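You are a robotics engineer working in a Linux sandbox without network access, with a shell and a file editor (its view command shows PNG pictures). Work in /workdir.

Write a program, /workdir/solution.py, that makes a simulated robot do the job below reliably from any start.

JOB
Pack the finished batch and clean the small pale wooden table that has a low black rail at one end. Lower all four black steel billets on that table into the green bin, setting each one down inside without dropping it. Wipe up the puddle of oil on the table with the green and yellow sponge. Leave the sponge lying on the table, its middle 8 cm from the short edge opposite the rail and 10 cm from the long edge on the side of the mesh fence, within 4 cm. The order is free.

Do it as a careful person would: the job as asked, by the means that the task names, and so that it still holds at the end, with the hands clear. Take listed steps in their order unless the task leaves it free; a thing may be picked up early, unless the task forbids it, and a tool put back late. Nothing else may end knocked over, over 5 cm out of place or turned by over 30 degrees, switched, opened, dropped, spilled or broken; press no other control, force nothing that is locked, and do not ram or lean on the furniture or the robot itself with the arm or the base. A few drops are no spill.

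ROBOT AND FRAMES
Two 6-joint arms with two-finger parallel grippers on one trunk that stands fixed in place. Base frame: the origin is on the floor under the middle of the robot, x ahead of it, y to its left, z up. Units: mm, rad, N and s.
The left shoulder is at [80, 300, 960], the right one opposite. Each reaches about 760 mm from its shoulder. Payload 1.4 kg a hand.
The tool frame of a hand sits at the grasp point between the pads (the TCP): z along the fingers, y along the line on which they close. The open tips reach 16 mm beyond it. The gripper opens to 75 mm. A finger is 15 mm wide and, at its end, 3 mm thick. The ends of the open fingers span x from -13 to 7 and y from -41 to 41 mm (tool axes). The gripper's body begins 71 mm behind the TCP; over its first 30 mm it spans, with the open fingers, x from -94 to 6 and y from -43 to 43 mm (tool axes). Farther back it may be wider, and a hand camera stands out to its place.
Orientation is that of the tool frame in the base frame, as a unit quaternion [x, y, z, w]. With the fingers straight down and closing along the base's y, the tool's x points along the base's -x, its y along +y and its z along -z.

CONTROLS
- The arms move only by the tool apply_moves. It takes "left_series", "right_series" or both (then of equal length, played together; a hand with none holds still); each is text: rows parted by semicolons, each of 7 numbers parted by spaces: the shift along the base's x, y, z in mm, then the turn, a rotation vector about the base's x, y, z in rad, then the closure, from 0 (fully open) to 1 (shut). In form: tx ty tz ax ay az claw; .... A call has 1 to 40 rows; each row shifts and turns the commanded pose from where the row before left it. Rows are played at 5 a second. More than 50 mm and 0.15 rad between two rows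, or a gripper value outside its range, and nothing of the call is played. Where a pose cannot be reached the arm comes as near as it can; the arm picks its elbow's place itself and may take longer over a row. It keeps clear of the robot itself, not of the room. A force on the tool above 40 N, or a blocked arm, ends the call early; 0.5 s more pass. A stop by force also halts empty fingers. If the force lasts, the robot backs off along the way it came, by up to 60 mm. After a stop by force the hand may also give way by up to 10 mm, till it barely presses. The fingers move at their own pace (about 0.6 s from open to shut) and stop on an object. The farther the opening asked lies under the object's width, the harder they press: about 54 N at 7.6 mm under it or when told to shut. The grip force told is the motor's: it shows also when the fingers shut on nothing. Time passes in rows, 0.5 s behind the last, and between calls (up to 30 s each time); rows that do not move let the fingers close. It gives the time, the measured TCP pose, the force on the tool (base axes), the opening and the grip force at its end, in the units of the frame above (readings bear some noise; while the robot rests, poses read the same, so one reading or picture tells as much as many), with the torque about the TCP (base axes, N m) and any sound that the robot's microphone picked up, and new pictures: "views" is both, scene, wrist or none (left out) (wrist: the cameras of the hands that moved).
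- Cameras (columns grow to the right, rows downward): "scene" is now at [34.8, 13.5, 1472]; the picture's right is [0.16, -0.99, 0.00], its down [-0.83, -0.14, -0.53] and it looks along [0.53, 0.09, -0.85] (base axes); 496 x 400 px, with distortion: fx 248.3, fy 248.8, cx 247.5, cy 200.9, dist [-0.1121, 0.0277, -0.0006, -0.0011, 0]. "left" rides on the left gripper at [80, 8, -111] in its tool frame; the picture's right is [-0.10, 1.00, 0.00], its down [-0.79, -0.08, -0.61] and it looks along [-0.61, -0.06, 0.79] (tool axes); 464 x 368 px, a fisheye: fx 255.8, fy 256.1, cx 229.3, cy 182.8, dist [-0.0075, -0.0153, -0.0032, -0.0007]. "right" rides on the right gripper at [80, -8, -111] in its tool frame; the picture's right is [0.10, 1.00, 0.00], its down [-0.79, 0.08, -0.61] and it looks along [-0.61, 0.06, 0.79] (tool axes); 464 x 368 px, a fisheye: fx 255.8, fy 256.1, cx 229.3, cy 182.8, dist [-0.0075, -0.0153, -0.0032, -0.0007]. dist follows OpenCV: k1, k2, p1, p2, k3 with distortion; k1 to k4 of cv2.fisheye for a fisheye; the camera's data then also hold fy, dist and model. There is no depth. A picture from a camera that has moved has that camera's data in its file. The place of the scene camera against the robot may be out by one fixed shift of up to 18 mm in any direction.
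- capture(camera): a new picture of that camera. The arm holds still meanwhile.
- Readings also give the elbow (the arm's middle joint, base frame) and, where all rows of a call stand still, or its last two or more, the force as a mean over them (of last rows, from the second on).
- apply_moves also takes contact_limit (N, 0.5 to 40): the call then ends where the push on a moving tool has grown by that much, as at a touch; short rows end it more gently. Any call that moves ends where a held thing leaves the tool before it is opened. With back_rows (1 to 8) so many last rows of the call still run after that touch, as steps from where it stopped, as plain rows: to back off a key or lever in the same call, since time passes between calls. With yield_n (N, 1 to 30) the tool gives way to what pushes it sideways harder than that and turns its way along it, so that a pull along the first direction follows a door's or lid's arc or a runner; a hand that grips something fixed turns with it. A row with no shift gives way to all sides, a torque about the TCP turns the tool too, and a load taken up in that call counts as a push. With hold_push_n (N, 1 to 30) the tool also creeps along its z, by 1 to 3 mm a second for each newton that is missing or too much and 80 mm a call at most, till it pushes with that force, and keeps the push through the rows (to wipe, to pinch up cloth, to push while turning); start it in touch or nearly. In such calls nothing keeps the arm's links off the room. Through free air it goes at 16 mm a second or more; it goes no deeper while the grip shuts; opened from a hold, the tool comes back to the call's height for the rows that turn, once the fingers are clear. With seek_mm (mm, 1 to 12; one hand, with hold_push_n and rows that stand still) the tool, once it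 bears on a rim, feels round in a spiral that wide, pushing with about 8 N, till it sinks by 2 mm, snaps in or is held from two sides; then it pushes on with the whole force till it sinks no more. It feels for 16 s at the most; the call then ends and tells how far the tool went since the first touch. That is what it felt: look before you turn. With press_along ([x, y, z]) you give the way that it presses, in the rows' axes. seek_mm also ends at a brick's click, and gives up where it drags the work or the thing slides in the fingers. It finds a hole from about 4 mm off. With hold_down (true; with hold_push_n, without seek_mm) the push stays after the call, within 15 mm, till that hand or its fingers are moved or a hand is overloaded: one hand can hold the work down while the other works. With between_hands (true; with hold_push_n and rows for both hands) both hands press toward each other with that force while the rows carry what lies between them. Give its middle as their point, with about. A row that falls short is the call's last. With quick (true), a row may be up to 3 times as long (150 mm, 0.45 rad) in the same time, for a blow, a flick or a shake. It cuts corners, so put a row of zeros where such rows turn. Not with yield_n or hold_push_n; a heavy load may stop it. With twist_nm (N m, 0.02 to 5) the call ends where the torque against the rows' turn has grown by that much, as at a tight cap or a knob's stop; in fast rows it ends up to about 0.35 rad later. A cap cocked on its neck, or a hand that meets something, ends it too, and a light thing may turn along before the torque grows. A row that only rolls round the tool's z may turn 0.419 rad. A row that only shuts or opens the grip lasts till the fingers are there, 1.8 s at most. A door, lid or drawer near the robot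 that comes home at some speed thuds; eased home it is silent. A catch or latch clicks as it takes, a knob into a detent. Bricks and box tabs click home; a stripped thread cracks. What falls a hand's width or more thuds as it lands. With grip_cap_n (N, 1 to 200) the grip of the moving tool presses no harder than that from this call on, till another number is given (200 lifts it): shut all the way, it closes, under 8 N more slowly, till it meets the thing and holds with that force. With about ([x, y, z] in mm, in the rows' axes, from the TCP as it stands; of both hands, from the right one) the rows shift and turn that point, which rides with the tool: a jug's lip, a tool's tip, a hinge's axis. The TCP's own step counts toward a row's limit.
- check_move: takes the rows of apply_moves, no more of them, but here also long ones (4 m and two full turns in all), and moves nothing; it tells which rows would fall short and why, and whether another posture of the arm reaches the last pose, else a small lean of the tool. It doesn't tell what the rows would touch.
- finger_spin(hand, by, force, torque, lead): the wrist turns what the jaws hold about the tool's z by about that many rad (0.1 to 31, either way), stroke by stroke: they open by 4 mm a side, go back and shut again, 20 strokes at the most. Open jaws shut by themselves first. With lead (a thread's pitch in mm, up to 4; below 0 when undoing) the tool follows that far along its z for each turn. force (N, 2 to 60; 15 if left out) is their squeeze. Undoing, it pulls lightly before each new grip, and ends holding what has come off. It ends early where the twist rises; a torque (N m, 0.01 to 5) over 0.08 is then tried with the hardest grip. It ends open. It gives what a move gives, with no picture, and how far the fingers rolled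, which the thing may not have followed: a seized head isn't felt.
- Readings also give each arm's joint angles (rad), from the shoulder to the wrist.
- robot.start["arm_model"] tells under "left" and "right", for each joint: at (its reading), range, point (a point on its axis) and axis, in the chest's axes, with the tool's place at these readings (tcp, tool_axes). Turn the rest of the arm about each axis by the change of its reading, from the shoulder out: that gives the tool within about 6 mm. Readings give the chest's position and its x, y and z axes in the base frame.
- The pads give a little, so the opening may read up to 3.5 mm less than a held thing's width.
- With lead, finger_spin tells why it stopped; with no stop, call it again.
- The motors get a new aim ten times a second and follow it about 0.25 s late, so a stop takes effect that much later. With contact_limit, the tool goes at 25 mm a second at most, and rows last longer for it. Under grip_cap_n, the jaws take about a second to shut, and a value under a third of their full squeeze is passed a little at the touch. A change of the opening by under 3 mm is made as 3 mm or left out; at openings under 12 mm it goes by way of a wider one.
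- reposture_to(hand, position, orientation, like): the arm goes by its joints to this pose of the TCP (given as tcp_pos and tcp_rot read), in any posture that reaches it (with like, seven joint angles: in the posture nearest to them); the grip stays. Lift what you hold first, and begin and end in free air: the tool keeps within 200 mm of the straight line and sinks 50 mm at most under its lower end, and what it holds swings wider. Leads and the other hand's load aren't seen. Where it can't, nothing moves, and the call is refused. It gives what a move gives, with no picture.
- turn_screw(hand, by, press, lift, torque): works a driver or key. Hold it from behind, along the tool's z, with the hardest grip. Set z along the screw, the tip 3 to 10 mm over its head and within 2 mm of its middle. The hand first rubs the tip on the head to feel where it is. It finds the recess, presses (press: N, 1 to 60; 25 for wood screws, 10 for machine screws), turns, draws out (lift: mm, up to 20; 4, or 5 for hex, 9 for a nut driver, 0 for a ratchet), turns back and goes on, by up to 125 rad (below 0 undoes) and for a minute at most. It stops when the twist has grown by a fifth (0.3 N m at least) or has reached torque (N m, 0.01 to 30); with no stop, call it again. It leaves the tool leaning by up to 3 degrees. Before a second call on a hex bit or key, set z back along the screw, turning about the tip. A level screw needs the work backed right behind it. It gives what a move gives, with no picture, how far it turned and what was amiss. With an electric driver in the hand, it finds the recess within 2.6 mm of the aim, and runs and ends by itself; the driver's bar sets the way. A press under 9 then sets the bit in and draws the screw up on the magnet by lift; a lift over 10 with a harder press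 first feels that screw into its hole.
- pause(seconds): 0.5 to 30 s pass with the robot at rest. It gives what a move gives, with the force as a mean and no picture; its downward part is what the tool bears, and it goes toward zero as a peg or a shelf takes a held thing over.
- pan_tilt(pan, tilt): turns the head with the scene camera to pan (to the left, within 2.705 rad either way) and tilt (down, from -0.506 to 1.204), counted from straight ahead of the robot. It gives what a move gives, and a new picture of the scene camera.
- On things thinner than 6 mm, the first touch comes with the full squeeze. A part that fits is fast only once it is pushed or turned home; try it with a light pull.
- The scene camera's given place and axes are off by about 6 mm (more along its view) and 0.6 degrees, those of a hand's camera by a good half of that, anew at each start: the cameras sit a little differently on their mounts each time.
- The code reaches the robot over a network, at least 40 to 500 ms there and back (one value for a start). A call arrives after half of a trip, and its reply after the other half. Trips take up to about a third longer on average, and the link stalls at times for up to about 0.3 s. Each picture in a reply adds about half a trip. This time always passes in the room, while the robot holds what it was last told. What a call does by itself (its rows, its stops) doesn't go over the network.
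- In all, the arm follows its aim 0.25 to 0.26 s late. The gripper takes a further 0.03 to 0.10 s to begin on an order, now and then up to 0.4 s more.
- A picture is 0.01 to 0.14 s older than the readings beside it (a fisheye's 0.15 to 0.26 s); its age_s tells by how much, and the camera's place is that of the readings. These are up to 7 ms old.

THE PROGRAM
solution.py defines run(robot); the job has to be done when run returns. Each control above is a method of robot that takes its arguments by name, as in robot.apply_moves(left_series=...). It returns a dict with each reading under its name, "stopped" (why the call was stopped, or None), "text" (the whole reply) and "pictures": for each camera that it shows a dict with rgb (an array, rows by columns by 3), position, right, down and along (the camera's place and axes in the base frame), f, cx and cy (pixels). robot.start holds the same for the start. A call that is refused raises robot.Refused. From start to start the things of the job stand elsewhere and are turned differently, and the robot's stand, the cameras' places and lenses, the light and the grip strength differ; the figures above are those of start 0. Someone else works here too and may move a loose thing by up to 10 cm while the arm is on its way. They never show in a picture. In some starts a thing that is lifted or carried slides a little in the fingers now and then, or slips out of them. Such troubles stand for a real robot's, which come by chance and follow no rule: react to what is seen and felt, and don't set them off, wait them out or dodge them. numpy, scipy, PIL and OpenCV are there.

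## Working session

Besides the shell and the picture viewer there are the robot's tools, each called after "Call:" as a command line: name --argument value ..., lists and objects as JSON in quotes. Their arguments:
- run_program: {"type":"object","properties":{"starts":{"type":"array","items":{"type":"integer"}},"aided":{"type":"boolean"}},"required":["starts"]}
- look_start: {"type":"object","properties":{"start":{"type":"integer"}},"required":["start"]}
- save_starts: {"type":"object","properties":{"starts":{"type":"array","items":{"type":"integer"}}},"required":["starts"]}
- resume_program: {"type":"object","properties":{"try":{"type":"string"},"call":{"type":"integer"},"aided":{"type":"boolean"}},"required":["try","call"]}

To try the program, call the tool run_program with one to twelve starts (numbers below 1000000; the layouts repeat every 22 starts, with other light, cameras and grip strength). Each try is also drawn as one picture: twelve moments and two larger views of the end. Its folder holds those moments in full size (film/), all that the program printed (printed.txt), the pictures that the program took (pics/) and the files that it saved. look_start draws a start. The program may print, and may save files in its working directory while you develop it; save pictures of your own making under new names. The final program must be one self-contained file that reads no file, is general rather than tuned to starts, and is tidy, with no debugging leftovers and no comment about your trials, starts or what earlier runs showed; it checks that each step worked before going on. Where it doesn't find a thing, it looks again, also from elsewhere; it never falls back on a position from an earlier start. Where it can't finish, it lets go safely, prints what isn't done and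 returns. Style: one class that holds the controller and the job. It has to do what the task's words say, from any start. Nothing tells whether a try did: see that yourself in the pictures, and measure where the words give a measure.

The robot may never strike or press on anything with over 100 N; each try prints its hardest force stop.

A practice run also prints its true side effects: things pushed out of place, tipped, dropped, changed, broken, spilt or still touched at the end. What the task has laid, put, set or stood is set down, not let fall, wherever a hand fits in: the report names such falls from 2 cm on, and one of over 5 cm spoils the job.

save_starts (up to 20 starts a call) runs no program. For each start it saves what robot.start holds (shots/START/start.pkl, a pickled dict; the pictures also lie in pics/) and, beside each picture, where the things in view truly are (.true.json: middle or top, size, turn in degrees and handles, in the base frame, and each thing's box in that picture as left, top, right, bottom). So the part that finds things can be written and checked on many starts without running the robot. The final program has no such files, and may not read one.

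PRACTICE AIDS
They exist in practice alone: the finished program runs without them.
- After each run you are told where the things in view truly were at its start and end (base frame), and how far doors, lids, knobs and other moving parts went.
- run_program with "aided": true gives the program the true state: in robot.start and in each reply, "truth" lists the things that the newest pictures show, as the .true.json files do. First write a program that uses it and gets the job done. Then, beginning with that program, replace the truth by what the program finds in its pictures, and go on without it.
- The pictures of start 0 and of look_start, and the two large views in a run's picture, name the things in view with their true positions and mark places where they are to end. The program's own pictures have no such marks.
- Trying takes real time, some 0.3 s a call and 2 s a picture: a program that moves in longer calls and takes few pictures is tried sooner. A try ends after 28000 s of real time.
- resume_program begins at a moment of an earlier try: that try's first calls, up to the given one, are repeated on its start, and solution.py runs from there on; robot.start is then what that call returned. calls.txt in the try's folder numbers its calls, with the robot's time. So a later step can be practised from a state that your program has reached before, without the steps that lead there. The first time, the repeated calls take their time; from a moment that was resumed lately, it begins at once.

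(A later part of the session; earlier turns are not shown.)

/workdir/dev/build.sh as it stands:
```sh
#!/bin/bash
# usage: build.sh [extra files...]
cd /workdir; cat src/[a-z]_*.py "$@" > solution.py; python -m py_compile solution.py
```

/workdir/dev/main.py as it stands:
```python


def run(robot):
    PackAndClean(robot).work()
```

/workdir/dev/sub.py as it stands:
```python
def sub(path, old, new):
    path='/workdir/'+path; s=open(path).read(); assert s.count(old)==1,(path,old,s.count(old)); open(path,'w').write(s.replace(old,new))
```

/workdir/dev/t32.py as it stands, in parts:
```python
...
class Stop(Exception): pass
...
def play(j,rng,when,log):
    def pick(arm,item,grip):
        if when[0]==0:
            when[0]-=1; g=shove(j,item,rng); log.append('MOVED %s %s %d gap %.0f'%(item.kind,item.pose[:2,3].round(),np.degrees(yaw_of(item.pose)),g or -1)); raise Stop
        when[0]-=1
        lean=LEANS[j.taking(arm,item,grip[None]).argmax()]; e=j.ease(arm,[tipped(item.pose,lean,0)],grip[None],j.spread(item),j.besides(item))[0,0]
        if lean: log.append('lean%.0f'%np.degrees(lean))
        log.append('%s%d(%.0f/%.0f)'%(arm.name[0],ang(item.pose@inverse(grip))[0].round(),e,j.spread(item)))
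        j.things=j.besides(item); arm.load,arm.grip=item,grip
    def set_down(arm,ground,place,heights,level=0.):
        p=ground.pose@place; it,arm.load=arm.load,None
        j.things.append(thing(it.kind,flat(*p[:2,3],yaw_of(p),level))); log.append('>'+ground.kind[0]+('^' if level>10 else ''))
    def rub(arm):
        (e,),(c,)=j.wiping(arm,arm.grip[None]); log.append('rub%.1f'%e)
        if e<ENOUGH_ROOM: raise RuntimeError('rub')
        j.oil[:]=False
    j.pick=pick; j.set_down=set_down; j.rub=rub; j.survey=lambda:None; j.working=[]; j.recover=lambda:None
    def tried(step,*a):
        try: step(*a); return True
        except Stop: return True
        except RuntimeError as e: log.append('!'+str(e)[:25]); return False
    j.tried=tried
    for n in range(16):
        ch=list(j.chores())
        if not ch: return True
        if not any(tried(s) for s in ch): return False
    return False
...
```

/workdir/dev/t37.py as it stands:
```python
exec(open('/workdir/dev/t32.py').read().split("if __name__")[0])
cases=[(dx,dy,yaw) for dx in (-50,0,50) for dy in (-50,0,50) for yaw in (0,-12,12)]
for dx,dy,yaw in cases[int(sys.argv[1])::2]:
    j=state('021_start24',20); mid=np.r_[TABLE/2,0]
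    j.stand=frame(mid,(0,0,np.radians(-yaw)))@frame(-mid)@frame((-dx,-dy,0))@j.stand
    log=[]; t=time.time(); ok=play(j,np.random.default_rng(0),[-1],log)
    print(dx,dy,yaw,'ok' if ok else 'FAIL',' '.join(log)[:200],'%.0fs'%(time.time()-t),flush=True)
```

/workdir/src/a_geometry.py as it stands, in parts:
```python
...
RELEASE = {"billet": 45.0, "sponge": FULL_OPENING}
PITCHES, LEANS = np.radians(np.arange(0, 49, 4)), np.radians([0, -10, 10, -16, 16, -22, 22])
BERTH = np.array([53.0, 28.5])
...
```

```bash
cd /workdir && python - <<'E'
import sys; sys.path.insert(0,'dev')
from sub import sub
sub('src/a_geometry.py','PITCHES, LEANS = np.radians(np.arange(0, 49, 4)), np.radians([0, -10, 10, -16, 16, -22, 22])','''PITCHES = np.radians([*range(0, 49, 4), -6, -12, -18])
LEANS = np.radians([0, -10, 10, -16, 16, -22, 22])''')
sub('dev/t32.py','for n in range(16):','for n in range(11):')
sub('dev/t32.py',"        if not any(tried(s) for s in ch): return False","        if not any(tried(s) for s in ch) or sum(x[0]=='!' for x in log)>0: return False")
E
export OMP_NUM_THREADS=1 OPENBLAS_NUM_THREADS=1; (timeout 560 python dev/t37.py 0 > /tmp/a.txt 2>&1 &  timeout 560 python dev/t37.py 1 > /tmp/b.txt 2>&1; wait); sort -n /tmp/a.txt /tmp/b.txt
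```

```text
-50 -50 -12 ok r0(10/54) >t l32(14/54) >b r-18(15/54) >t l28(15/54) >b l4(4/54) >b lean10 l-6(4/54) >t l4(15/54) >b r12(15/75) rub10.1 >t 31s
-50 -50 0 FAIL r-12(15/54) >t r24(15/54) >b lean22 r-12(11/54) >t l20(15/54) >b !no billet can be brought  r24(15/75) rub11.3 >t 48s
-50 -50 12 FAIL r0(15/54) >t l24(14/54) >b lean22 r0(15/54) >t l24(15/54) >b !no billet can be brought  r32(15/75) rub7.8 >t 42s
-50 0 -12 ok l8(10/54) >t l28(15/54) >b l4(4/54) >t l24(15/54) >b lean16 l-6(8/54) >t l4(15/54) >b r-18(15/54) >t l4(13/54) >b r16(15/75) rub8.3 >t 31s
-50 0 0 FAIL r-18(15/54) >t l24(15/54) >b lean22 r-12(11/54) >t l16(15/54) >b !no billet can be brought  r28(15/75) rub10.8 >t 37s
-50 0 12 FAIL r0(15/54) >t l24(15/54) >b lean10 l0(6/54) >t l20(14/54) >b !no billet can be brought  r36(15/75) rub7.8 >t 44s
-50 50 -12 ok l8(10/54) >t l24(15/54) >b l4(4/54) >t l20(15/54) >b l-12(14/54) >t l4(14/54) >b lean16 l-6(8/54) >b r24(15/75) rub11.3 >t 27s
-50 50 0 FAIL l-6(15/54) >t l24(15/54) >b lean16 l-6(12/54) >t l16(15/54) >b !no billet can be brought  r32(15/75) rub9.1 >t 39s
-50 50 12 FAIL l4(15/54) >t l24(15/54) >b lean22 l8(4/54) >b !no billet can be brought  r40(15/75) rub7.8 >t 41s
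0 -50 -12 ok l40(11/54) >b l36(6/54) >b r12(13/54) >b l12(10/54) >b r28(15/75) rub10.8 >t 13s
0 -50 0 ok r16(15/54) >t r36(15/54) >b r0(15/54) >t l32(15/54) >b r12(15/54) >b l8(15/54) >b r36(15/75) rub7.8 >t 20s
0 -50 12 ok l24(15/54) >b r32(15/54) >b l8(12/54) >b l0(9/54) >t r8(11/54) >b r48(15/75) rub6.9 >t 18s
0 0 -12 ok l36(15/54) >b l32(10/54) >b l12(13/54) >b l8(15/54) >b r32(15/75) rub12.9 >t 15s
0 0 0 ok r16(15/54) >t l32(15/54) >b l24(8/54) >b l8(15/54) >b l8(12/54) >b r36(15/75) rub7.8 >t 17s
0 0 12 ok l24(15/54) >b l28(8/54) >b l8(12/54) >b l0(9/54) >t l4(15/54) >b r48(15/75) rub6.9 >t 18s
0 50 -12 ok l32(15/54) >b l28(14/54) >b l8(15/54) >b l8(8/54) >b r32(15/75) rub7.8 >t 15s
0 50 0 ok r16(14/54) >t l28(15/54) >b l24(8/54) >b l4(15/54) >b l8(12/54) >b r40(15/75) rub7.8 >t 16s
0 50 12 ok l24(15/54) >b l24(15/54) >b l8(12/54) >b l0(9/54) >b r48(15/75) rub6.9 >t 13s
50 -50 -12 ok l48(15/54) >b l28(15/54) >b l24(15/54) >b l28(15/54) >b^ r36(15/75) rub7.8 >t 16s
50 -50 0 ok r44(15/54) >b l40(15/54) >b r24(15/54) >b l20(15/54) >b r48(15/75) rub6.9 >t 16s
50 -50 12 ok l36(15/54) >b r40(15/54) >b l12(15/54) >b r20(13/54) >b r48(15/75) rub6.9 >t 12s
50 0 -12 ok l44(15/54) >b l44(15/54) >b l20(15/54) >b l20(15/54) >b r40(15/75) rub7.8 >t 13s
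50 0 0 ok l40(15/54) >b l36(15/54) >b l20(15/54) >b l12(15/54) >b r48(15/75) rub6.9 >t 13s
50 0 12 ok l32(15/54) >b l40(15/54) >b l8(15/54) >b l48(13/54) >t l16(15/54) >b r48(15/75) rub6.9 >t 18s
50 50 -12 ok l40(15/54) >b l40(15/54) >b l16(15/54) >b l16(15/54) >b r40(15/75) rub7.8 >t 12s
50 50 0 ok l36(15/54) >b l32(15/54) >b l16(15/54) >b l12(15/54) >b r48(15/75) rub6.9 >t 12s
50 50 12 ok l28(15/54) >b l32(15/54) >b l4(15/54) >b l12(15/54) >b r48(15/75) rub6.2 >t 13s
```

```bash
cd /workdir && cat > dev/oil2.py <<'E'
import sys,pickle,cv2,numpy as np
ims=[]
for run in sys.argv[1:]:
    L=pickle.load(open(f'runs/{run}/log.pkl','rb'))
    p=[r['pictures']['scene'] for n,k,r in L if r.get('pictures') and 'scene' in r['pictures']][-1]
    ims.append(cv2.putText(cv2.resize(p['rgb'][130:215,255:340,::-1],None,fx=3,fy=3,interpolation=cv2.INTER_CUBIC),run[-7:],(5,15),0,.5,(0,255,255)))
ims+=[ims[0]*0]*(-len(ims)%6)
cv2.imwrite('dev/m0.png',np.vstack([np.hstack(ims[i:i+6]) for i in range(0,len(ims),6)]))
E
python dev/oil2.py $(cd runs; ls -d 023_* 024_*); grep -h -c "left the tool" runs/02[34]_*/notes.txt | tr '\n' ' '; for r in runs/02[34]_*; do echo $r $(grep -A1 -m1 '>> rub' $r/notes.txt | tail -1 | cut -c1-60) $(grep -c '>> rub' $r/notes.txt); done
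```

```text
0 2 1 0 0 1 0 0 0 0 4 0 runs/023_start27 223 go r [332.7 43. 69. ] [36. 0. -0.] off [ 2.1 -0.3 1 1
runs/023_start28 238 go r [375.9 58.1 69. ] [36.6 0. 60. ] off [-1.7 -1.9 1
runs/023_start29 219 go r [331.9 45. 68.8] [40.1 0. -0. ] off [ 1.1 -1.5 1
runs/023_start30 196 go r [384.5 68.2 69. ] [48.7 0. 75. ] off [ 1.1 -1.2 1
runs/023_start31 DROP ('sponge', 'rub', 1, 0.5) [280.3 54.7 70.4] 2
runs/023_start32 175 go r [329.5 45. 70. ] [39.8 0. -0. ] off [1.9 0.8 2 1
runs/024_start33 263 go r [334.9 43. 69.2] [40.8 0. -0. ] off [ 0.5 -0.9 1
runs/024_start34 918 go r [379.2 66.7 69.1] [44.7 0. 75. ] off [2. 0.7 4 1
runs/024_start35 414 go r [347.6 39.7 68.4] [28.1 0. 15. ] off [2.1 1. 5 1
runs/024_start36 235 go r [375.1 56.7 69.6] [40.3 0. 60. ] off [1.6 0.6 3 1
runs/024_start37 205 go r [333.6 43. 70.7] [32.6 0. -0. ] off [ 0.9 -0.3 2
runs/024_start38 206 go r [334.2 43. 68.6] [40.8 0. -0. ] off [ 1.5 -0.2 1
```

View /workdir/dev/m0.png

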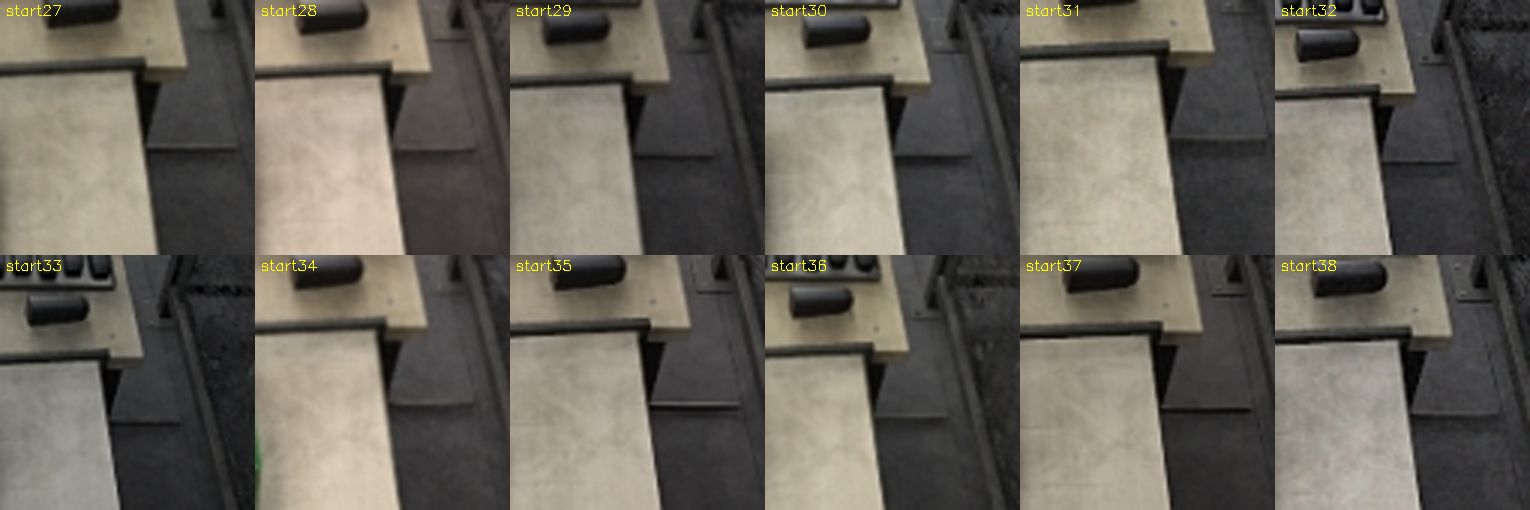

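```bash
cd /workdir && dev/build.sh dev/main.py && awk 'length>110 {print FILENAME":"FNR": "length": "$0}' src/*.py; python -m pyflakes solution.py 2>&1 | head; python - <<'E'
import re,ast
s=open('/workdir/solution.py').read(); t=ast.parse(s)
names=set()
for n in ast.walk(t):
    if isinstance(n,(ast.FunctionDef,)): names.add(n.name); names|={a.arg for a in n.args.args}
    if isinstance(n,ast.Name) and isinstance(n.ctx,ast.Store): names.add(n.id)
    if isinstance(n,ast.alias): names.add(n.asname or n.name)
    if isinstance(n,ast.keyword) and n.arg: names.add(n.arg)
print([n for n in sorted(names) if len(re.findall(r'\b'+n+r'\b',s))<2])
for f in ast.walk(t):
    if isinstance(f,ast.FunctionDef):
        st={n.id for n in ast.walk(f) if isinstance(n,ast.Name) and isinstance(n.ctx,ast.Store)}|{a.arg for a in f.args.args}
        ld={n.id for n in ast.walk(f) if isinstance(n,ast.Name) and isinstance(n.ctx,ast.Load)}
        if st-ld-{'_','self'}: print(f.name,st-ld)
E
```

```text
src/a_geometry.py:50: 114: # Half the length and width of the part of the pinched sponge that surely wipes, and how far it goes past the oil.
src/a_geometry.py:134: 112:     """The top, which runs on unbroken beneath the rail, and the rail, of which only the lower edge is sharp."""
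src/a_geometry.py:174: 114:         solid([(x, y, z) for x, z in ((100, -122), (84, -102), (64, -118), (80, -138)) for y in (-22, 22)], DARK)]
src/b_vision.py:240: 111:             score += weight * cv2.filter2D(evidence, -1, kernel / kernel.sum(), borderType=cv2.BORDER_CONSTANT)
src/b_vision.py:272: 119:     layers = [(np.where(on_table, from_above(view, evidence, xs, ys, height), np.float32(-0.2)), (-x, x), (-y, y), 0.5)
src/c_arm.py:10: 114:     zero, limits, points, axes = (np.array(model[key], float)[joints] for key in ("at", "range", "point", "axis"))
src/c_arm.py:15: 132:     return Record(name=name, side=1 if name == "left" else -1, joints=joints, zero=zero, limits=limits, points=carry(chest, points),
src/c_arm.py:81: 112:     """The poses in the tool's frame in which a thing may be held by its middle: each pitch, from either end."""
src/e_plan.py:54: 111:         """Groups of places for the next billet in the bin, each with what it would rest on; the best first."""
src/e_plan.py:56: 120:         corners = sorted((container.pose @ flat(*(BERTH * signs), 0, BIN_FLOOR) for signs in product((1, -1), (1, -1))),
src/e_plan.py:59: 114:             yield [(corner @ flat(x, y, 0), 0.4 * np.hypot(x, y)) for x, y in product((0, -4, 4), (0, -3, 3))], ()
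src/e_plan.py:74: 128:         for (pose, cost), room in zip(group, tightest(clearances([pose for pose, _ in group], block_points("billet"), things))):
src/e_plan.py:91: 111:         wet = np.linalg.norm(places[:, None, :3, 3] - SPOTS[self.oil][::5], axis=2).min(1, initial=np.inf) < 65
src/e_plan.py:94: 115:         costs = 0.02 * np.linalg.norm(places[:, :2, 3] - wish[:2, 3], axis=1) + abs(places[:, :3, 0] @ wish[:3, 1])
src/e_plan.py:132: 114:                 places, costs = self.free_places(item, flat(*item.pose[:2, 3], yaw_of(self.known("bin")[0].pose)))
src/e_plan.py:140: 136:                     liking = np.minimum(first[best], AMPLE_ROOM) + 0.01 * first[best] + (then[best].max(1) == then[best].max())[:, None]
src/f_work.py:128: 111:         """Takes the sponge, wipes if there is oil and the grip allows it, and lays the sponge in its place."""
src/f_work.py:188: 111:         """Does what is called for till nothing is left, or till a step has been tried often enough in vain."""
python3.13: No module named pyflakes
['__init__', 'borderType', 'depth_in', 'indexing', 'initial', 'run']
outlines {'_', 'depth_in'}
best_place {'_', 'score'}
```

```bash
cd /workdir && cat dev/build.sh && cat dev/main.py && wc -l src/*.py && cat src/a_geometry.py src/b_vision.py
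```

```text
#!/bin/bash
# usage: build.sh [extra files...]
cd /workdir; cat src/[a-z]_*.py "$@" > solution.py; python -m py_compile solution.py


def run(robot):
    PackAndClean(robot).work()
  208 src/a_geometry.py
  309 src/b_vision.py
  122 src/c_arm.py
  335 src/d_job.py
  146 src/e_plan.py
  200 src/f_work.py
 1320 total
from collections import Counter
from copy import copy
from itertools import combinations, product
from types import SimpleNamespace as Record

import cv2
import numpy as np
from scipy.linalg import block_diag
from scipy.spatial import ConvexHull
from scipy.spatial.transform import Rotation

# Sizes in mm.  The table's frame: origin at the corner of its top that lies opposite the rail
# and on the fence's side, x toward the rail, y away from the fence, z up.  A thing's frame:
# origin in the middle of its foot, x along its length (the bin's toward its low wall).
TABLE = np.array([453.0, 348.5])
TABLE_HEIGHT = 720.0
BIN_INSIDE, BIN_FLOOR, BIN_RIM = np.array([109.0, 67.0]), 4.0, 124.6
SIZES = {"billet": np.array([98.0, 32.2, 32.6]), "sponge": np.array([94.4, 64.0, 30.5])}
SPONGE_GOAL = np.array([80.0, 100.0])
SPOTS = np.stack(np.meshgrid(*(np.arange(8, size - 6, 2.0) for size in TABLE), 0, indexing="ij"), -1)[:, :, 0]
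FULL_OPENING = 75.0
PAD_MIDDLE = (-2.0, 0.0, 7.0)
GRIP_POINT = {"billet": (4.0, 0.0, 20.0), "sponge": (0.0, 0.0, 20.0)}
WEIGHT = {"billet": 7.7, "sponge": 0.0}
SPREAD = {"billet": 54.0, "sponge": FULL_OPENING}
SQUEEZE = {"billet": 0.0, "sponge": 38.0}
GRIPPED = {"billet": 32.5, "sponge": 39.0}
RELEASE = {"billet": 45.0, "sponge": FULL_OPENING}
PITCHES = np.radians([*range(0, 49, 4), -6, -12, -18])
LEANS = np.radians([0, -10, 10, -16, 16, -22, 22])
BERTH = np.array([53.0, 28.5])
ENOUGH_ROOM, AMPLE_ROOM, PICK_RESERVE = 0.5, 7.0, 2.0
ELBOW, EASY_POSTURE = 2, np.array([0.0, 0.6, 1.4, 0.9, 1.57, 0.0])
# An arm's bias: what its six joints read too little (rad), then a shift of the whole arm.
BIAS_DOUBT = np.diag(np.square([0.03] * 6 + [12.0] * 3))
# How far (rad) friction makes each joint trail its command, and the joints' stiffness (N mm / rad).
FRICTION = np.array([0.003, 0.010, 0.006, 0.004, 0.004, 0.004])
STIFFNESS = np.array([80e3, 80e3, 80e3, 10e3, 10e3, 10e3])
# The plane of the base frame behind which the robot lets no part of a hand go at table height.
TRUNK_FRONT = 170.0
NOTHING, PALE, DARK, GREEN, YELLOW, SHEEN = range(6)
# How far (pixels) outlines are sought in each round of a fit.
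NARROW, MEDIUM, WIDE = (6, 4, 3, 3), (16, 10, 6, 4, 3, 3), (40, 25, 14, 8, 4, 3, 3)
STEADY = np.zeros((6, 6))
SCENE_DOUBT = np.diag(np.square([15, 15, 15, 0.02, 0.02, 0.05]))
TRAVEL_HEIGHT = 185.0
VIEWPOINT = (70.0, 174.0)
COUNTS = {"bin": 1, "sponge": 1, "billet": 4}
WIPING_PUSH, WIPING_ROUNDS, WIPING_MARGIN, DRAG = 6.0, 3, 10.0, 0.6
# Half the length and width of the part of the pinched sponge that surely wipes, and how far it goes past the oil.
WIPED, OVERSHOOT = np.array([32.0, 0.0]), np.array([8.0, 15.0])
PATIENCE = 6


# ---------------------------------------------------------------- frames and solids

def frame(place=(0, 0, 0), turn=(0, 0, 0)):
    """A 4 x 4 pose from a place and a rotation vector or matrix."""
    pose = np.eye(4)
    turn = np.array(turn, float)
    pose[:3, :3] = turn if turn.ndim == 2 else Rotation.from_rotvec(turn).as_matrix()
    pose[:3, 3] = place
    return pose


def flat(x, y, yaw, z=0.0):
    return frame((x, y, z), (0, 0, yaw))


def raised(pose, lift):
    return frame((0, 0, lift)) @ pose


def yaw_of(pose):
    return np.arctan2(pose[1, 0], pose[0, 0])


def carry(pose, points):
    return np.asarray(points, float) @ pose[:3, :3].T + pose[:3, 3]


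def inverse(pose):
    return frame(-pose[:3, :3].T @ pose[:3, 3], pose[:3, :3].T)


def gap(start, goal):
    """Shift and rotation vector, in the outer frame, that take one pose to another."""
    turn = Rotation.from_matrix(goal[:3, :3] @ start[:3, :3].T).as_rotvec()
    return np.r_[goal[:3, 3] - start[:3, 3], turn]


def apart(start, goal):
    """How far two poses are apart in mm, a turn counting as at 80 mm from its axis."""
    way = gap(start, goal)
    return max(np.linalg.norm(way[:3]), 80 * np.linalg.norm(way[3:]))


def nudged(pose, step):
    """The opposite of gap."""
    return frame(pose[:3, 3] + step[:3], Rotation.from_rotvec(step[3:]).as_matrix() @ pose[:3, :3])


def unit(vectors):
    return vectors / (np.linalg.norm(vectors, axis=-1, keepdims=True) + 1e-12)


def solid(corners, colour, spacing=4.0):
    """A convex solid: its faces, and points along its edges with the two faces that meet there."""
    corners = np.array(corners, float)
    faces = np.unique(ConvexHull(corners).equations.round(5), axis=0)
    on_face = abs(corners @ faces[:, :3].T + faces[:, 3]) < 0.05
    rows = []
    for a, b in combinations(range(len(faces)), 2):
        ends = corners[on_face[:, a] & on_face[:, b]]
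        if len(ends) == 2:
            count = max(1, round(np.linalg.norm(ends[1] - ends[0]) / spacing))
            step = (ends[1] - ends[0]) / count
            rows += [(ends[0] + (k + 0.5) * step, step, faces[a, :3], faces[b, :3])
                     for k in range(count)]
    return Record(corners=corners, faces=faces, edges=np.array(rows), colour=colour)


def box(xs, ys, zs, colour):
    return solid(list(product(xs, ys, zs)), colour)


def rounded(half_a, half_b, radius):
    """The outline of a rectangle with rounded corners."""
    return [(sa * (half_a - radius + radius * np.cos(t)), sb * (half_b - radius + radius * np.sin(t)))
            for sa, sb, t in product((-1, 1), (-1, 1), np.radians([11, 45, 79]))]


def table_solids():
    """The top, which runs on unbroken beneath the rail, and the rail, of which only the lower edge is sharp."""
    top = box((0, TABLE[0] + 100), (0, TABLE[1]), (-0.5, 0), PALE)
    rail = box((TABLE[0], TABLE[0] + 17), (0, TABLE[1]), (20, 32), DARK)
    top.edges = top.edges[top.edges[:, 0, 0] < TABLE[0]]
    rail.edges = rail.edges[rail.edges[:, 0, 2] < 20.5]
    return [top, rail]


def bin_solids():
    x, y = BIN_INSIDE
    parts = [box((-x, x), (-y, y), (BIN_FLOOR - 0.1, BIN_FLOOR), SHEEN)]
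    walls = [[(-113.4, 70.3, 0), (-x, 70.3, 0), (-114.6, 75, BIN_RIM), (-x, 75, BIN_RIM)],
             [(x, 70.3, 0), (112.3, 70.3, 0), (113, 70.3, 68.4), (117, 70.3, 68.4)]]
    parts += [solid([(a, side * b, c) for a, b, c in wall for side in (-1, 1)], GREEN) for wall in walls]
    flank = [*product((-113.4, 112.3), (y, 70.3), [0]), *product((-114.6, 117), (71, 75), [BIN_RIM])]
    flange = [*product((110.7, 114.2), (62.4, 71.7), [60]), *product((113, 116.5), (64.7, 74), [BIN_RIM])]
    return parts + [solid(np.multiply(part, (1, side, 1)), GREEN)
                    for part in (flank, flange) for side in (-1, 1)]


def finger_solids(opening):
    """The two fingers in the tool's frame, from sections (z, back, front, thickness)."""
    sections = [(15, -3.2, 5.5, 3), (10.9, -9.3, 5.6, 3.7), (-10.7, -24.8, 6.1, 6.9), (-60, -95, 7.1, 26.1)]
    return [solid([(x, side * (opening / 2 + y), z) for z, back, front, thickness in part
                   for x in (back, front) for y in (0, thickness)], DARK, 2.5)
            for side in (-1, 1) for part in (sections[:3], sections[2:])]


SHAPES = {
    "table": table_solids(),
    "bin": bin_solids(),
    "billet": [solid([(end, k * a, 16.5 + k * b) for a, b in rounded(16.05, 16.05, 5.7)
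                      for end, k in ((-49.3, 0.61), (-37.6, 1), (46.9, 1))], DARK)],
    "sponge": [solid([(a, b, z) for a, b in rounded(47.2, 32, 7.5) for z in heights], colour)
               for heights, colour in (((1.5, 25), YELLOW), ((25, 30.5), GREEN))],
    "fingers": finger_solids(FULL_OPENING),
}
# The rest of a hand in the tool's frame: body, motor, wrist, the camera's stalk, the camera.
HAND = [box((-94, 7), (-43, 43), (-101, -60), DARK), box((-74, -14), (-30, 30), (-170, -101), DARK),
        box((-90, 5), (-45, 45), (-240, -170), DARK), box((-14, 70), (-15, 15), (-127, -118), DARK),
        solid([(x, y, z) for x, z in ((100, -122), (84, -102), (64, -118), (80, -138)) for y in (-22, 22)], DARK)]


def thing(kind, pose, doubt=(8.0, 8.0, 0.1), free=(0, 1, 5), held=False):
    """A thing with its pose, the three ways in which that may be off, and their covariance."""
    return Record(kind=kind, solids=SHAPES[kind], pose=pose, free=list(free), held=held, fallen=False,
                  doubt=np.diag(np.square(doubt)), shown=0.0, seen=0.0)


def weight_of(load):
    return WEIGHT[load.kind] if load else 0.0


def displace(item, step):
    """Moves a thing by a step in its three free ways."""
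    twist = np.zeros(6)
    twist[item.free] = step
    item.pose = item.pose @ frame(twist[:3], twist[3:])


def cast(things, origin, rays):
    """Where rays first meet the things: distance, number of the thing (or -1) and colour."""
    depth = np.full(len(rays), np.inf)
    owner = np.full(len(rays), -1)
    colour = np.full(len(rays), NOTHING)
    for number, item in enumerate(things):
        start, way = carry(inverse(item.pose), origin), rays @ item.pose[:3, :3]
        for part in item.solids:
            slope = way @ part.faces[:, :3].T + 1e-12
            reach = -(part.faces[:, :3] @ start + part.faces[:, 3]) / slope
            enter = np.where(slope < 0, reach, -np.inf).max(1)
            hit = (enter < np.where(slope > 0, reach, np.inf).min(1)) & (enter > 0) & (enter < depth)
            depth[hit], owner[hit], colour[hit] = enter[hit], number, part.colour
    return depth, owner, colour


# ---------------------------------------------------------------- pictures

def camera_pose(picture):
    axes = np.array([picture["right"], picture["down"], picture["along"]], float).T
    return frame(picture["position"], Rotation.from_matrix(axes).as_matrix())


def to_pixels(lens, local):
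    """Pixels of points given in the camera's frame."""
    x, y, z = np.moveaxis(local, -1, 0)
    k = lens["dist"]
    if lens["model"] == "fisheye":
        r = np.hypot(x, y) + 1e-9
        t = np.minimum(np.arctan2(r, z), 1.5)
        scale = t * np.polyval([k[3], k[2], k[1], k[0], 1], t * t) / r
        a, b = x * scale, y * scale
    else:
        x, y = x / np.maximum(z, 1e-6), y / np.maximum(z, 1e-6)
        r2 = x * x + y * y
        scale = np.polyval([k[4], k[1], k[0], 1], np.minimum(r2, 3.0))
        a = x * scale + 2 * k[2] * x * y + k[3] * (r2 + 2 * x * x)
        b = y * scale + 2 * k[3] * x * y + k[2] * (r2 + 2 * y * y)
    return np.stack([lens["f"] * a + lens["cx"], lens["fy"] * b + lens["cy"]], -1)


def project(view, points):
    return to_pixels(view.lens, carry(inverse(view.pose), points))


def sample(image, pixels):
    """The image at these pixels (any leading shape); zero outside it."""
    shape = pixels.shape[:-1]
    spots = np.clip(pixels.reshape(-1, 2), -1e4, 1e4).astype(np.float32)
    spots = np.pad(spots, ((0, -len(spots) % 512 + 512), (0, 0))).reshape(-1, 512, 2)
    values = cv2.remap(image, spots, None, cv2.INTER_LINEAR)
    return values.reshape(-1, *image.shape[2:])[:int(np.prod(shape))].reshape(shape + image.shape[2:])


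def make_view(picture, pose):
    """A picture with the camera's pose and a mask of the pixels that can be used."""
    rgb = picture["rgb"].astype(np.float32)
    rows, columns = np.indices(rgb.shape[:2])
    clear = np.ones(rgb.shape[:2], np.float32)
    if picture["model"] == "fisheye":
        clear[np.hypot(columns - picture["cx"], rows - picture["cy"]) > 0.98 * picture["f"]] = 0
    return Record(lens=picture, rgb=rgb, pose=pose, clear=clear)


def ramp(values, low, high):
    return np.clip((values - low) / (high - low), 0, 1)


def table_white(view, things):
    """The colour of the bare table in this view; the whole picture stands in where little of it shows."""
    spots = np.stack(np.meshgrid(*(np.arange(10, size, 15) for size in TABLE), [0]), -1).reshape(-1, 3)
    origin, pixels = view.pose[:3, 3], project(view, spots)
    bare = (cast(things, origin, unit(spots - origin))[2] == PALE) & (sample(view.clear, pixels) > 0.99)
    probes = sample(view.rgb, pixels)[bare] if bare.sum() > 30 else view.rgb.reshape(-1, 3)
    paleness = probes.min(1)
    low, high = np.percentile(paleness, [60, 95])
    return np.median(probes[(paleness >= low) & (paleness <= high)], axis=0) + 1


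def sort_colours(view, white):
    """Rates how well each pixel fits each of the colours."""
    red, green, blue = np.moveaxis(view.rgb / white, -1, 0)
    light = (red + green + blue) / 3
    view.tones = {PALE: light, DARK: -light, SHEEN: 2 * (red + blue),
                  GREEN: 3 * (green - red), YELLOW: 2 * (red - blue)}
    view.glow = cv2.GaussianBlur(light, (0, 0), 3)
    smooth = {key: cv2.GaussianBlur(tone, (0, 0), 0.7) for key, tone in view.tones.items()}
    greenness = ramp(smooth[GREEN] / (smooth[PALE] + 0.1), 0.12, 0.42)
    yellowness = ramp(smooth[YELLOW] / (smooth[PALE] + 0.1), 0.35, 0.75) * (1 - greenness)
    grey = (1 - greenness) * (1 - yellowness)
    pale = ramp(smooth[PALE], 0.42, 0.62)
    view.maps = {PALE: grey * pale, DARK: grey * (1 - pale), GREEN: greenness, YELLOW: yellowness,
                 SHEEN: np.zeros_like(grey)}


def outlines(view, things):
    """Points of the things' outlines that should show as a change of colour in this view."""
    origin = view.pose[:3, 3]
    parts = [(number, part.colour, part.edges @ item.pose[:3, :3].T, item.pose[:3, 3])
             for number, item in enumerate(things) for part in item.solids]
    owner = np.concatenate([np.full(len(edges), number) for number, _, edges, _ in parts])
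    inner = np.concatenate([np.full(len(edges), colour) for _, colour, edges, _ in parts])
    point = np.concatenate([edges[:, 0] + place for _, _, edges, place in parts])
    step, first, second = np.concatenate([edges[:, 1:] for _, _, edges, _ in parts]).transpose(1, 0, 2)
    sight = point - origin
    pixel = project(view, point)
    keep = ((sight * first).sum(1) * (sight * second).sum(1) < 0) & (sample(view.clear, pixel) > 0.99)
    owner, inner, point, step, sight, pixel = (a[keep] for a in (owner, inner, point, step, sight, pixel))
    outward = unit(np.cross(step, sight))
    outward *= np.sign((outward * (first + second)[keep]).sum(1))[:, None]
    distance = np.linalg.norm(sight, axis=1)
    depth_in, owner_in, colour_in = cast(things, origin, unit(unit(sight) - 0.003 * outward))
    depth_out, _, outer = cast(things, origin, unit(unit(sight) + 0.008 * outward))
    keep = (owner_in == owner) & (colour_in == inner) & (outer != inner) & (depth_out > distance - 8)
    keep &= ~((inner == GREEN) & (outer == SHEEN)) & ~((inner == DARK) & (outer == NOTHING))
    along = project(view, point + step) - pixel
    normal = unit(along)[:, ::-1] * (1, -1)
    normal *= np.sign((normal * (project(view, point + outward) - pixel)).sum(1))[:, None]
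    weight = np.minimum(np.linalg.norm(along, axis=1) / 4, 1)
    return Record(owner=owner[keep], inner=inner[keep], outer=outer[keep], point=point[keep],
                  pixel=pixel[keep], normal=normal[keep], weight=weight[keep])


def match(view, edge, window):
    """How far along its normal each outline point finds its change of colour (nan: nowhere)."""
    fine = window <= 6
    pitch, width = (0.5, 3) if fine else (1.0, 3)
    offsets = np.arange(-window / pitch - width, window / pitch + width + 1) * pitch
    line = edge.pixel[:, None] + offsets[:, None] * edge.normal[:, None]
    aside = edge.normal[:, None, ::-1] * (1.2, -1.2)
    profile = np.zeros(line.shape[:2], np.float32)
    crease = (edge.inner == SHEEN) & (edge.outer == GREEN)
    inner, outer = (np.where((side == SHEEN) & ~crease, GREEN, side) for side in (edge.inner, edge.outer))
    for colour in (DARK, PALE, YELLOW, GREEN, SHEEN):
        sign = (inner == colour) * 1.0 - (outer == colour)
        rows = sign != 0
        image = (view.tones if fine else view.maps)[colour]
        profile[rows] = sign[rows, None] * np.mean(
            [sample(image, line[rows] + k * aside[rows]) for k in (-1, 0, 1)], axis=0)
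    kernel = np.r_[np.ones(width), 0, -np.ones(width)][None] / width
    change = cv2.filter2D(profile, -1, kernel)
    if fine:
        change /= 0.2 + sample(view.glow, line)
    change *= cv2.erode(sample(view.clear, line), np.ones_like(kernel, np.uint8)) > 0.99
    change, offsets = change[:, width:-width], offsets[width:-width]
    best = (change * np.exp(-(offsets / (3 * window if fine else window)) ** 2)).argmax(1)
    inside = (best > 0) & (best < len(offsets) - 1)
    best = np.clip(best, 1, len(offsets) - 2)
    before, peak, after = (change[np.arange(len(best)), best + k] for k in (-1, 0, 1))
    between = np.clip(0.5 * (after - before) / np.maximum(2 * peak - before - after, 1e-6), -1, 1)
    return np.where(inside & (peak > (0.14 if fine else 0.3)), offsets[best] + between * pitch, np.nan)


def align(view, things, camera_doubt, windows, start=None):
    """Fits copies of the camera and of the things to the outlines in the view.

    The unknowns are six for the camera and three for each thing; start is a first step in them.
    Each copy tells how much outline it should show, and which share of that was seen."""
    view, things = copy(view), [copy(item) for item in things]
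    doubt = block_diag(camera_doubt, *(item.doubt for item in things))
    stiffness = normal_matrix = np.linalg.inv(doubt + 1e-10 * np.eye(len(doubt)))
    spans = [slice(6 + 3 * number, 9 + 3 * number) for number in range(len(things))]
    moved = np.zeros(len(doubt))

    def advance(step):
        moved[:] += step
        before, view.pose = view.pose, nudged(view.pose, step[:6])
        for item, span in zip(things, spans):
            displace(item, step[span])
            if item.held:
                item.pose = view.pose @ inverse(before) @ item.pose

    if start is not None:
        advance(np.linalg.cholesky(doubt + 1e-12 * np.eye(len(doubt))) @ start)
    for window in windows:
        edge = outlines(view, things)
        miss = match(view, edge, window) if len(edge.point) else np.zeros(0)
        found = ~np.isnan(miss)
        for number, item in enumerate(things):
            weight = edge.weight * (edge.owner == number)
            item.shown = weight.sum()
            item.seen = weight[found & (abs(miss) < (3 if item.held else 1.5))].sum() / (item.shown + 1e-6)
        if not found.any():
            continue
        point, pixel, normal, owner, weight, miss = (
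            column[found] for column in (edge.point, edge.pixel, edge.normal, edge.owner, edge.weight, miss))
        slope = np.stack([((project(view, point + 0.1 * axis) - pixel) * normal).sum(1) / 0.1
                          for axis in np.eye(3)], 1)
        jacobian = np.zeros((len(point), len(doubt)))
        jacobian[:, :6] = -np.c_[slope, np.cross(point - view.pose[:3, 3], slope)]
        for number, item in enumerate(things):
            rows = (owner == number) & (window <= max(MEDIUM) or item.held)
            local = slope[rows] @ item.pose[:3, :3]
            twist = np.c_[local, np.cross(carry(inverse(item.pose), point[rows]), local)]
            jacobian[rows, spans[number]] = twist[:, item.free]
            if item.held:
                jacobian[rows, :6] = 0
        scale = max(0.6, window / 5)
        step = np.zeros(len(doubt))
        for softness in (3, 2, 1, 1, 1):
            trust = weight / (1 + ((miss - jacobian @ step) / (softness * scale)) ** 2) / (2 * scale) ** 2
            normal_matrix = stiffness + jacobian.T @ (trust[:, None] * jacobian)
            step = np.linalg.solve(normal_matrix, jacobian.T @ (trust * miss) - stiffness @ moved)
        advance(step)
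    doubt = np.linalg.inv(normal_matrix)
    for item, span in zip(things, spans):
        item.doubt = doubt[span, span]
    matched = sum(item.shown * item.seen for item in things)
    return Record(view=view, things=things, camera_doubt=doubt[:6, :6],
                  seen=matched / (sum(item.shown for item in things) + 1e-6),
                  merit=matched - moved @ stiffness @ moved)


def best_alignment(view, things, camera_doubt):
    """Aligns with ever wider windows, and then from scattered starts, until the fit is good."""
    scatter = np.random.default_rng(0).normal(size=(10, 6 + 3 * len(things)))
    attempts = [(NARROW, None), (MEDIUM, None), (WIDE, None)] + [(MEDIUM, start) for start in scatter]
    fits = []
    for windows, start in attempts:
        fits.append(align(view, things, camera_doubt, windows, start))
        best = max(fits, key=lambda fit: fit.merit)
        if len(fits) > 1 and best.seen > 0.85:
            break
    return best


def cover(view, placed, margin):
    """A mask of the pixels that these (solids, pose) pairs hide, grown by a margin."""
    mask = np.zeros(view.clear.shape, np.uint8)
    for solids, pose in placed:
        for part in solids:
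            pixels = project(view, carry(pose, np.r_[part.corners, part.edges[:, 0]]))
            cv2.fillConvexPoly(mask, cv2.convexHull(np.clip(pixels, -2000, 2000).round().astype(np.int32)), 1)
    return cv2.dilate(mask, cv2.getStructuringElement(cv2.MORPH_ELLIPSE, (2 * margin + 1,) * 2))


def from_above(view, image, xs, ys, height):
    """The image as it lies on a level plane, on a grid of xs by ys."""
    return sample(image, project(view, np.stack(np.broadcast_arrays(xs[:, None], ys, height), -1)))


def best_place(layers, xs, ys, yaws):
    """Score and pose at which rectangles cover the most evidence.

    Each layer is (evidence on the grid of xs by ys, x span, y span, weight)."""
    pitch = xs[1] - xs[0]
    reach = int(max(np.hypot(max(map(abs, a)), max(map(abs, b))) for _, a, b, _ in layers) / pitch) + 1
    dx, dy = np.mgrid[-reach:reach + 1, -reach:reach + 1] * pitch
    scores = np.zeros((len(yaws), len(xs), len(ys)))
    for score, yaw in zip(scores, yaws):
        own = dx * np.cos(yaw) + dy * np.sin(yaw), dy * np.cos(yaw) - dx * np.sin(yaw)
        for evidence, *spans, weight in layers:
            kernel = np.prod([ramp(np.minimum(at - low, high - at), -pitch / 2, pitch / 2)
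                              for at, (low, high) in zip(own, spans)], axis=0)
            score += weight * cv2.filter2D(evidence, -1, kernel / kernel.sum(), borderType=cv2.BORDER_CONSTANT)
    turn, row, column = np.unravel_index(scores.argmax(), scores.shape)
    return scores.max(), flat(xs[row], ys[column], yaws[turn])


def find_table(view):
    """The likeliest pose of the table in a view whose pose is in the base frame."""
    xs, ys = np.arange(0, 1200, 10.0), np.arange(-800, 800, 10.0)
    bright = from_above(view, (1 - 2 * view.maps[DARK]) * view.clear, xs, ys, TABLE_HEIGHT)
    green = from_above(view, view.maps[GREEN], xs, ys, TABLE_HEIGHT)
    x, y = TABLE / 2
    layers = [(bright + green, (-x, x), (-y, y), 1), (bright, (-x - 40, -x), (-y, y), -0.25),
              (bright, (-x, x), (y, y + 40), -0.25), (bright, (-x, x), (-y - 40, -y), -0.25)]
    _, middle = best_place(layers, xs, ys, np.radians(np.arange(-80, 81, 4)))
    return middle @ frame((-x, -y, TABLE_HEIGHT))


def find_thing(view, kind, others):
    """Score (-1 to 1) and pose of the likeliest thing of this kind on the table, besides the others."""
    xs, ys = (np.arange(-60, size + 60, 4.0) for size in TABLE)
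    on_table = np.outer(abs(xs - TABLE[0] / 2) < TABLE[0] / 2, abs(ys - TABLE[1] / 2) < TABLE[1] / 2)
    colour = view.maps[GREEN] + view.maps[YELLOW]
    if kind == "billet":
        floors = [(item.solids[:1], item.pose) for item in others if item.kind == "bin"]
        colour = np.where(cover(view, floors, 0), 1 - colour, view.maps[DARK])
    evidence = ((2 * colour - 1) * view.clear).astype(np.float32)
    for item in others:
        if item.kind != "table":
            hidden = cover(view, [(item.solids, item.pose)], 1) > 0
            alike = (item.kind == "billet") == (kind == "billet")
            evidence[hidden] = 0 if alike else np.maximum(evidence[hidden], 0)
    x, y, z = (114, 71, 66) if kind == "bin" else SIZES[kind] / (2, 2, 1) - 2
    layers = [(np.where(on_table, from_above(view, evidence, xs, ys, height), np.float32(-0.2)), (-x, x), (-y, y), 0.5)
              for height in (2, z)]
    return best_place(layers, xs, ys, np.radians(np.arange(-90, 90, 6)))


def discover(view, kind, others):
    """A thing of this kind that the view shows besides the others, or None."""
    score, pose = find_thing(view, kind, others)
    if score < 0.3:
        return None
    poses = [pose, pose @ flat(0, 0, np.pi)]
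    if kind == "billet" and any(lies_in(pose, item) for item in others if item.kind == "bin"):
        poses = [frame((0, 0, BIN_FLOOR)) @ pose for pose in poses]
    found = max((align(view, others + [thing(kind, pose)], STEADY, MEDIUM).things[-1] for pose in poses),
                key=lambda item: item.shown * (item.seen - 0.5))
    return found if found.seen > 0.6 and found.shown > 10 else None


def in_doubt(item, share):
    """Whether the last picture should have shown a thing, and showed less than this share of its outline."""
    return item.shown > 12 and item.seen < share


def lies_in(pose, container):
    return bool((abs(carry(inverse(container.pose), pose[:3, 3])[:2]) < BIN_INSIDE).all())


def find_oil(view, things):
    """Two masks over SPOTS: where the table's top is yellower than its wood, and where it shows at all."""
    hidden = cover(view, [(item.solids[item.kind == "table":], item.pose) for item in things], 3)
    pixels = project(view, SPOTS)
    shown = sample(view.clear * (1 - hidden), pixels) > 0.99
    red, green, blue = np.moveaxis(sample(cv2.GaussianBlur(view.rgb, (0, 0), 0.7), pixels), -1, 0) + 5
    tint = np.log((red + green) / (2 * blue))
    if shown.mean() < 0.1:
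        return np.zeros_like(shown), np.zeros_like(shown)
    oily = shown & (tint > np.median(tint[shown]) + 0.11)
    return cv2.morphologyEx(oily.astype(np.uint8), cv2.MORPH_OPEN, np.ones((3, 3), np.uint8)) > 0, shown
```

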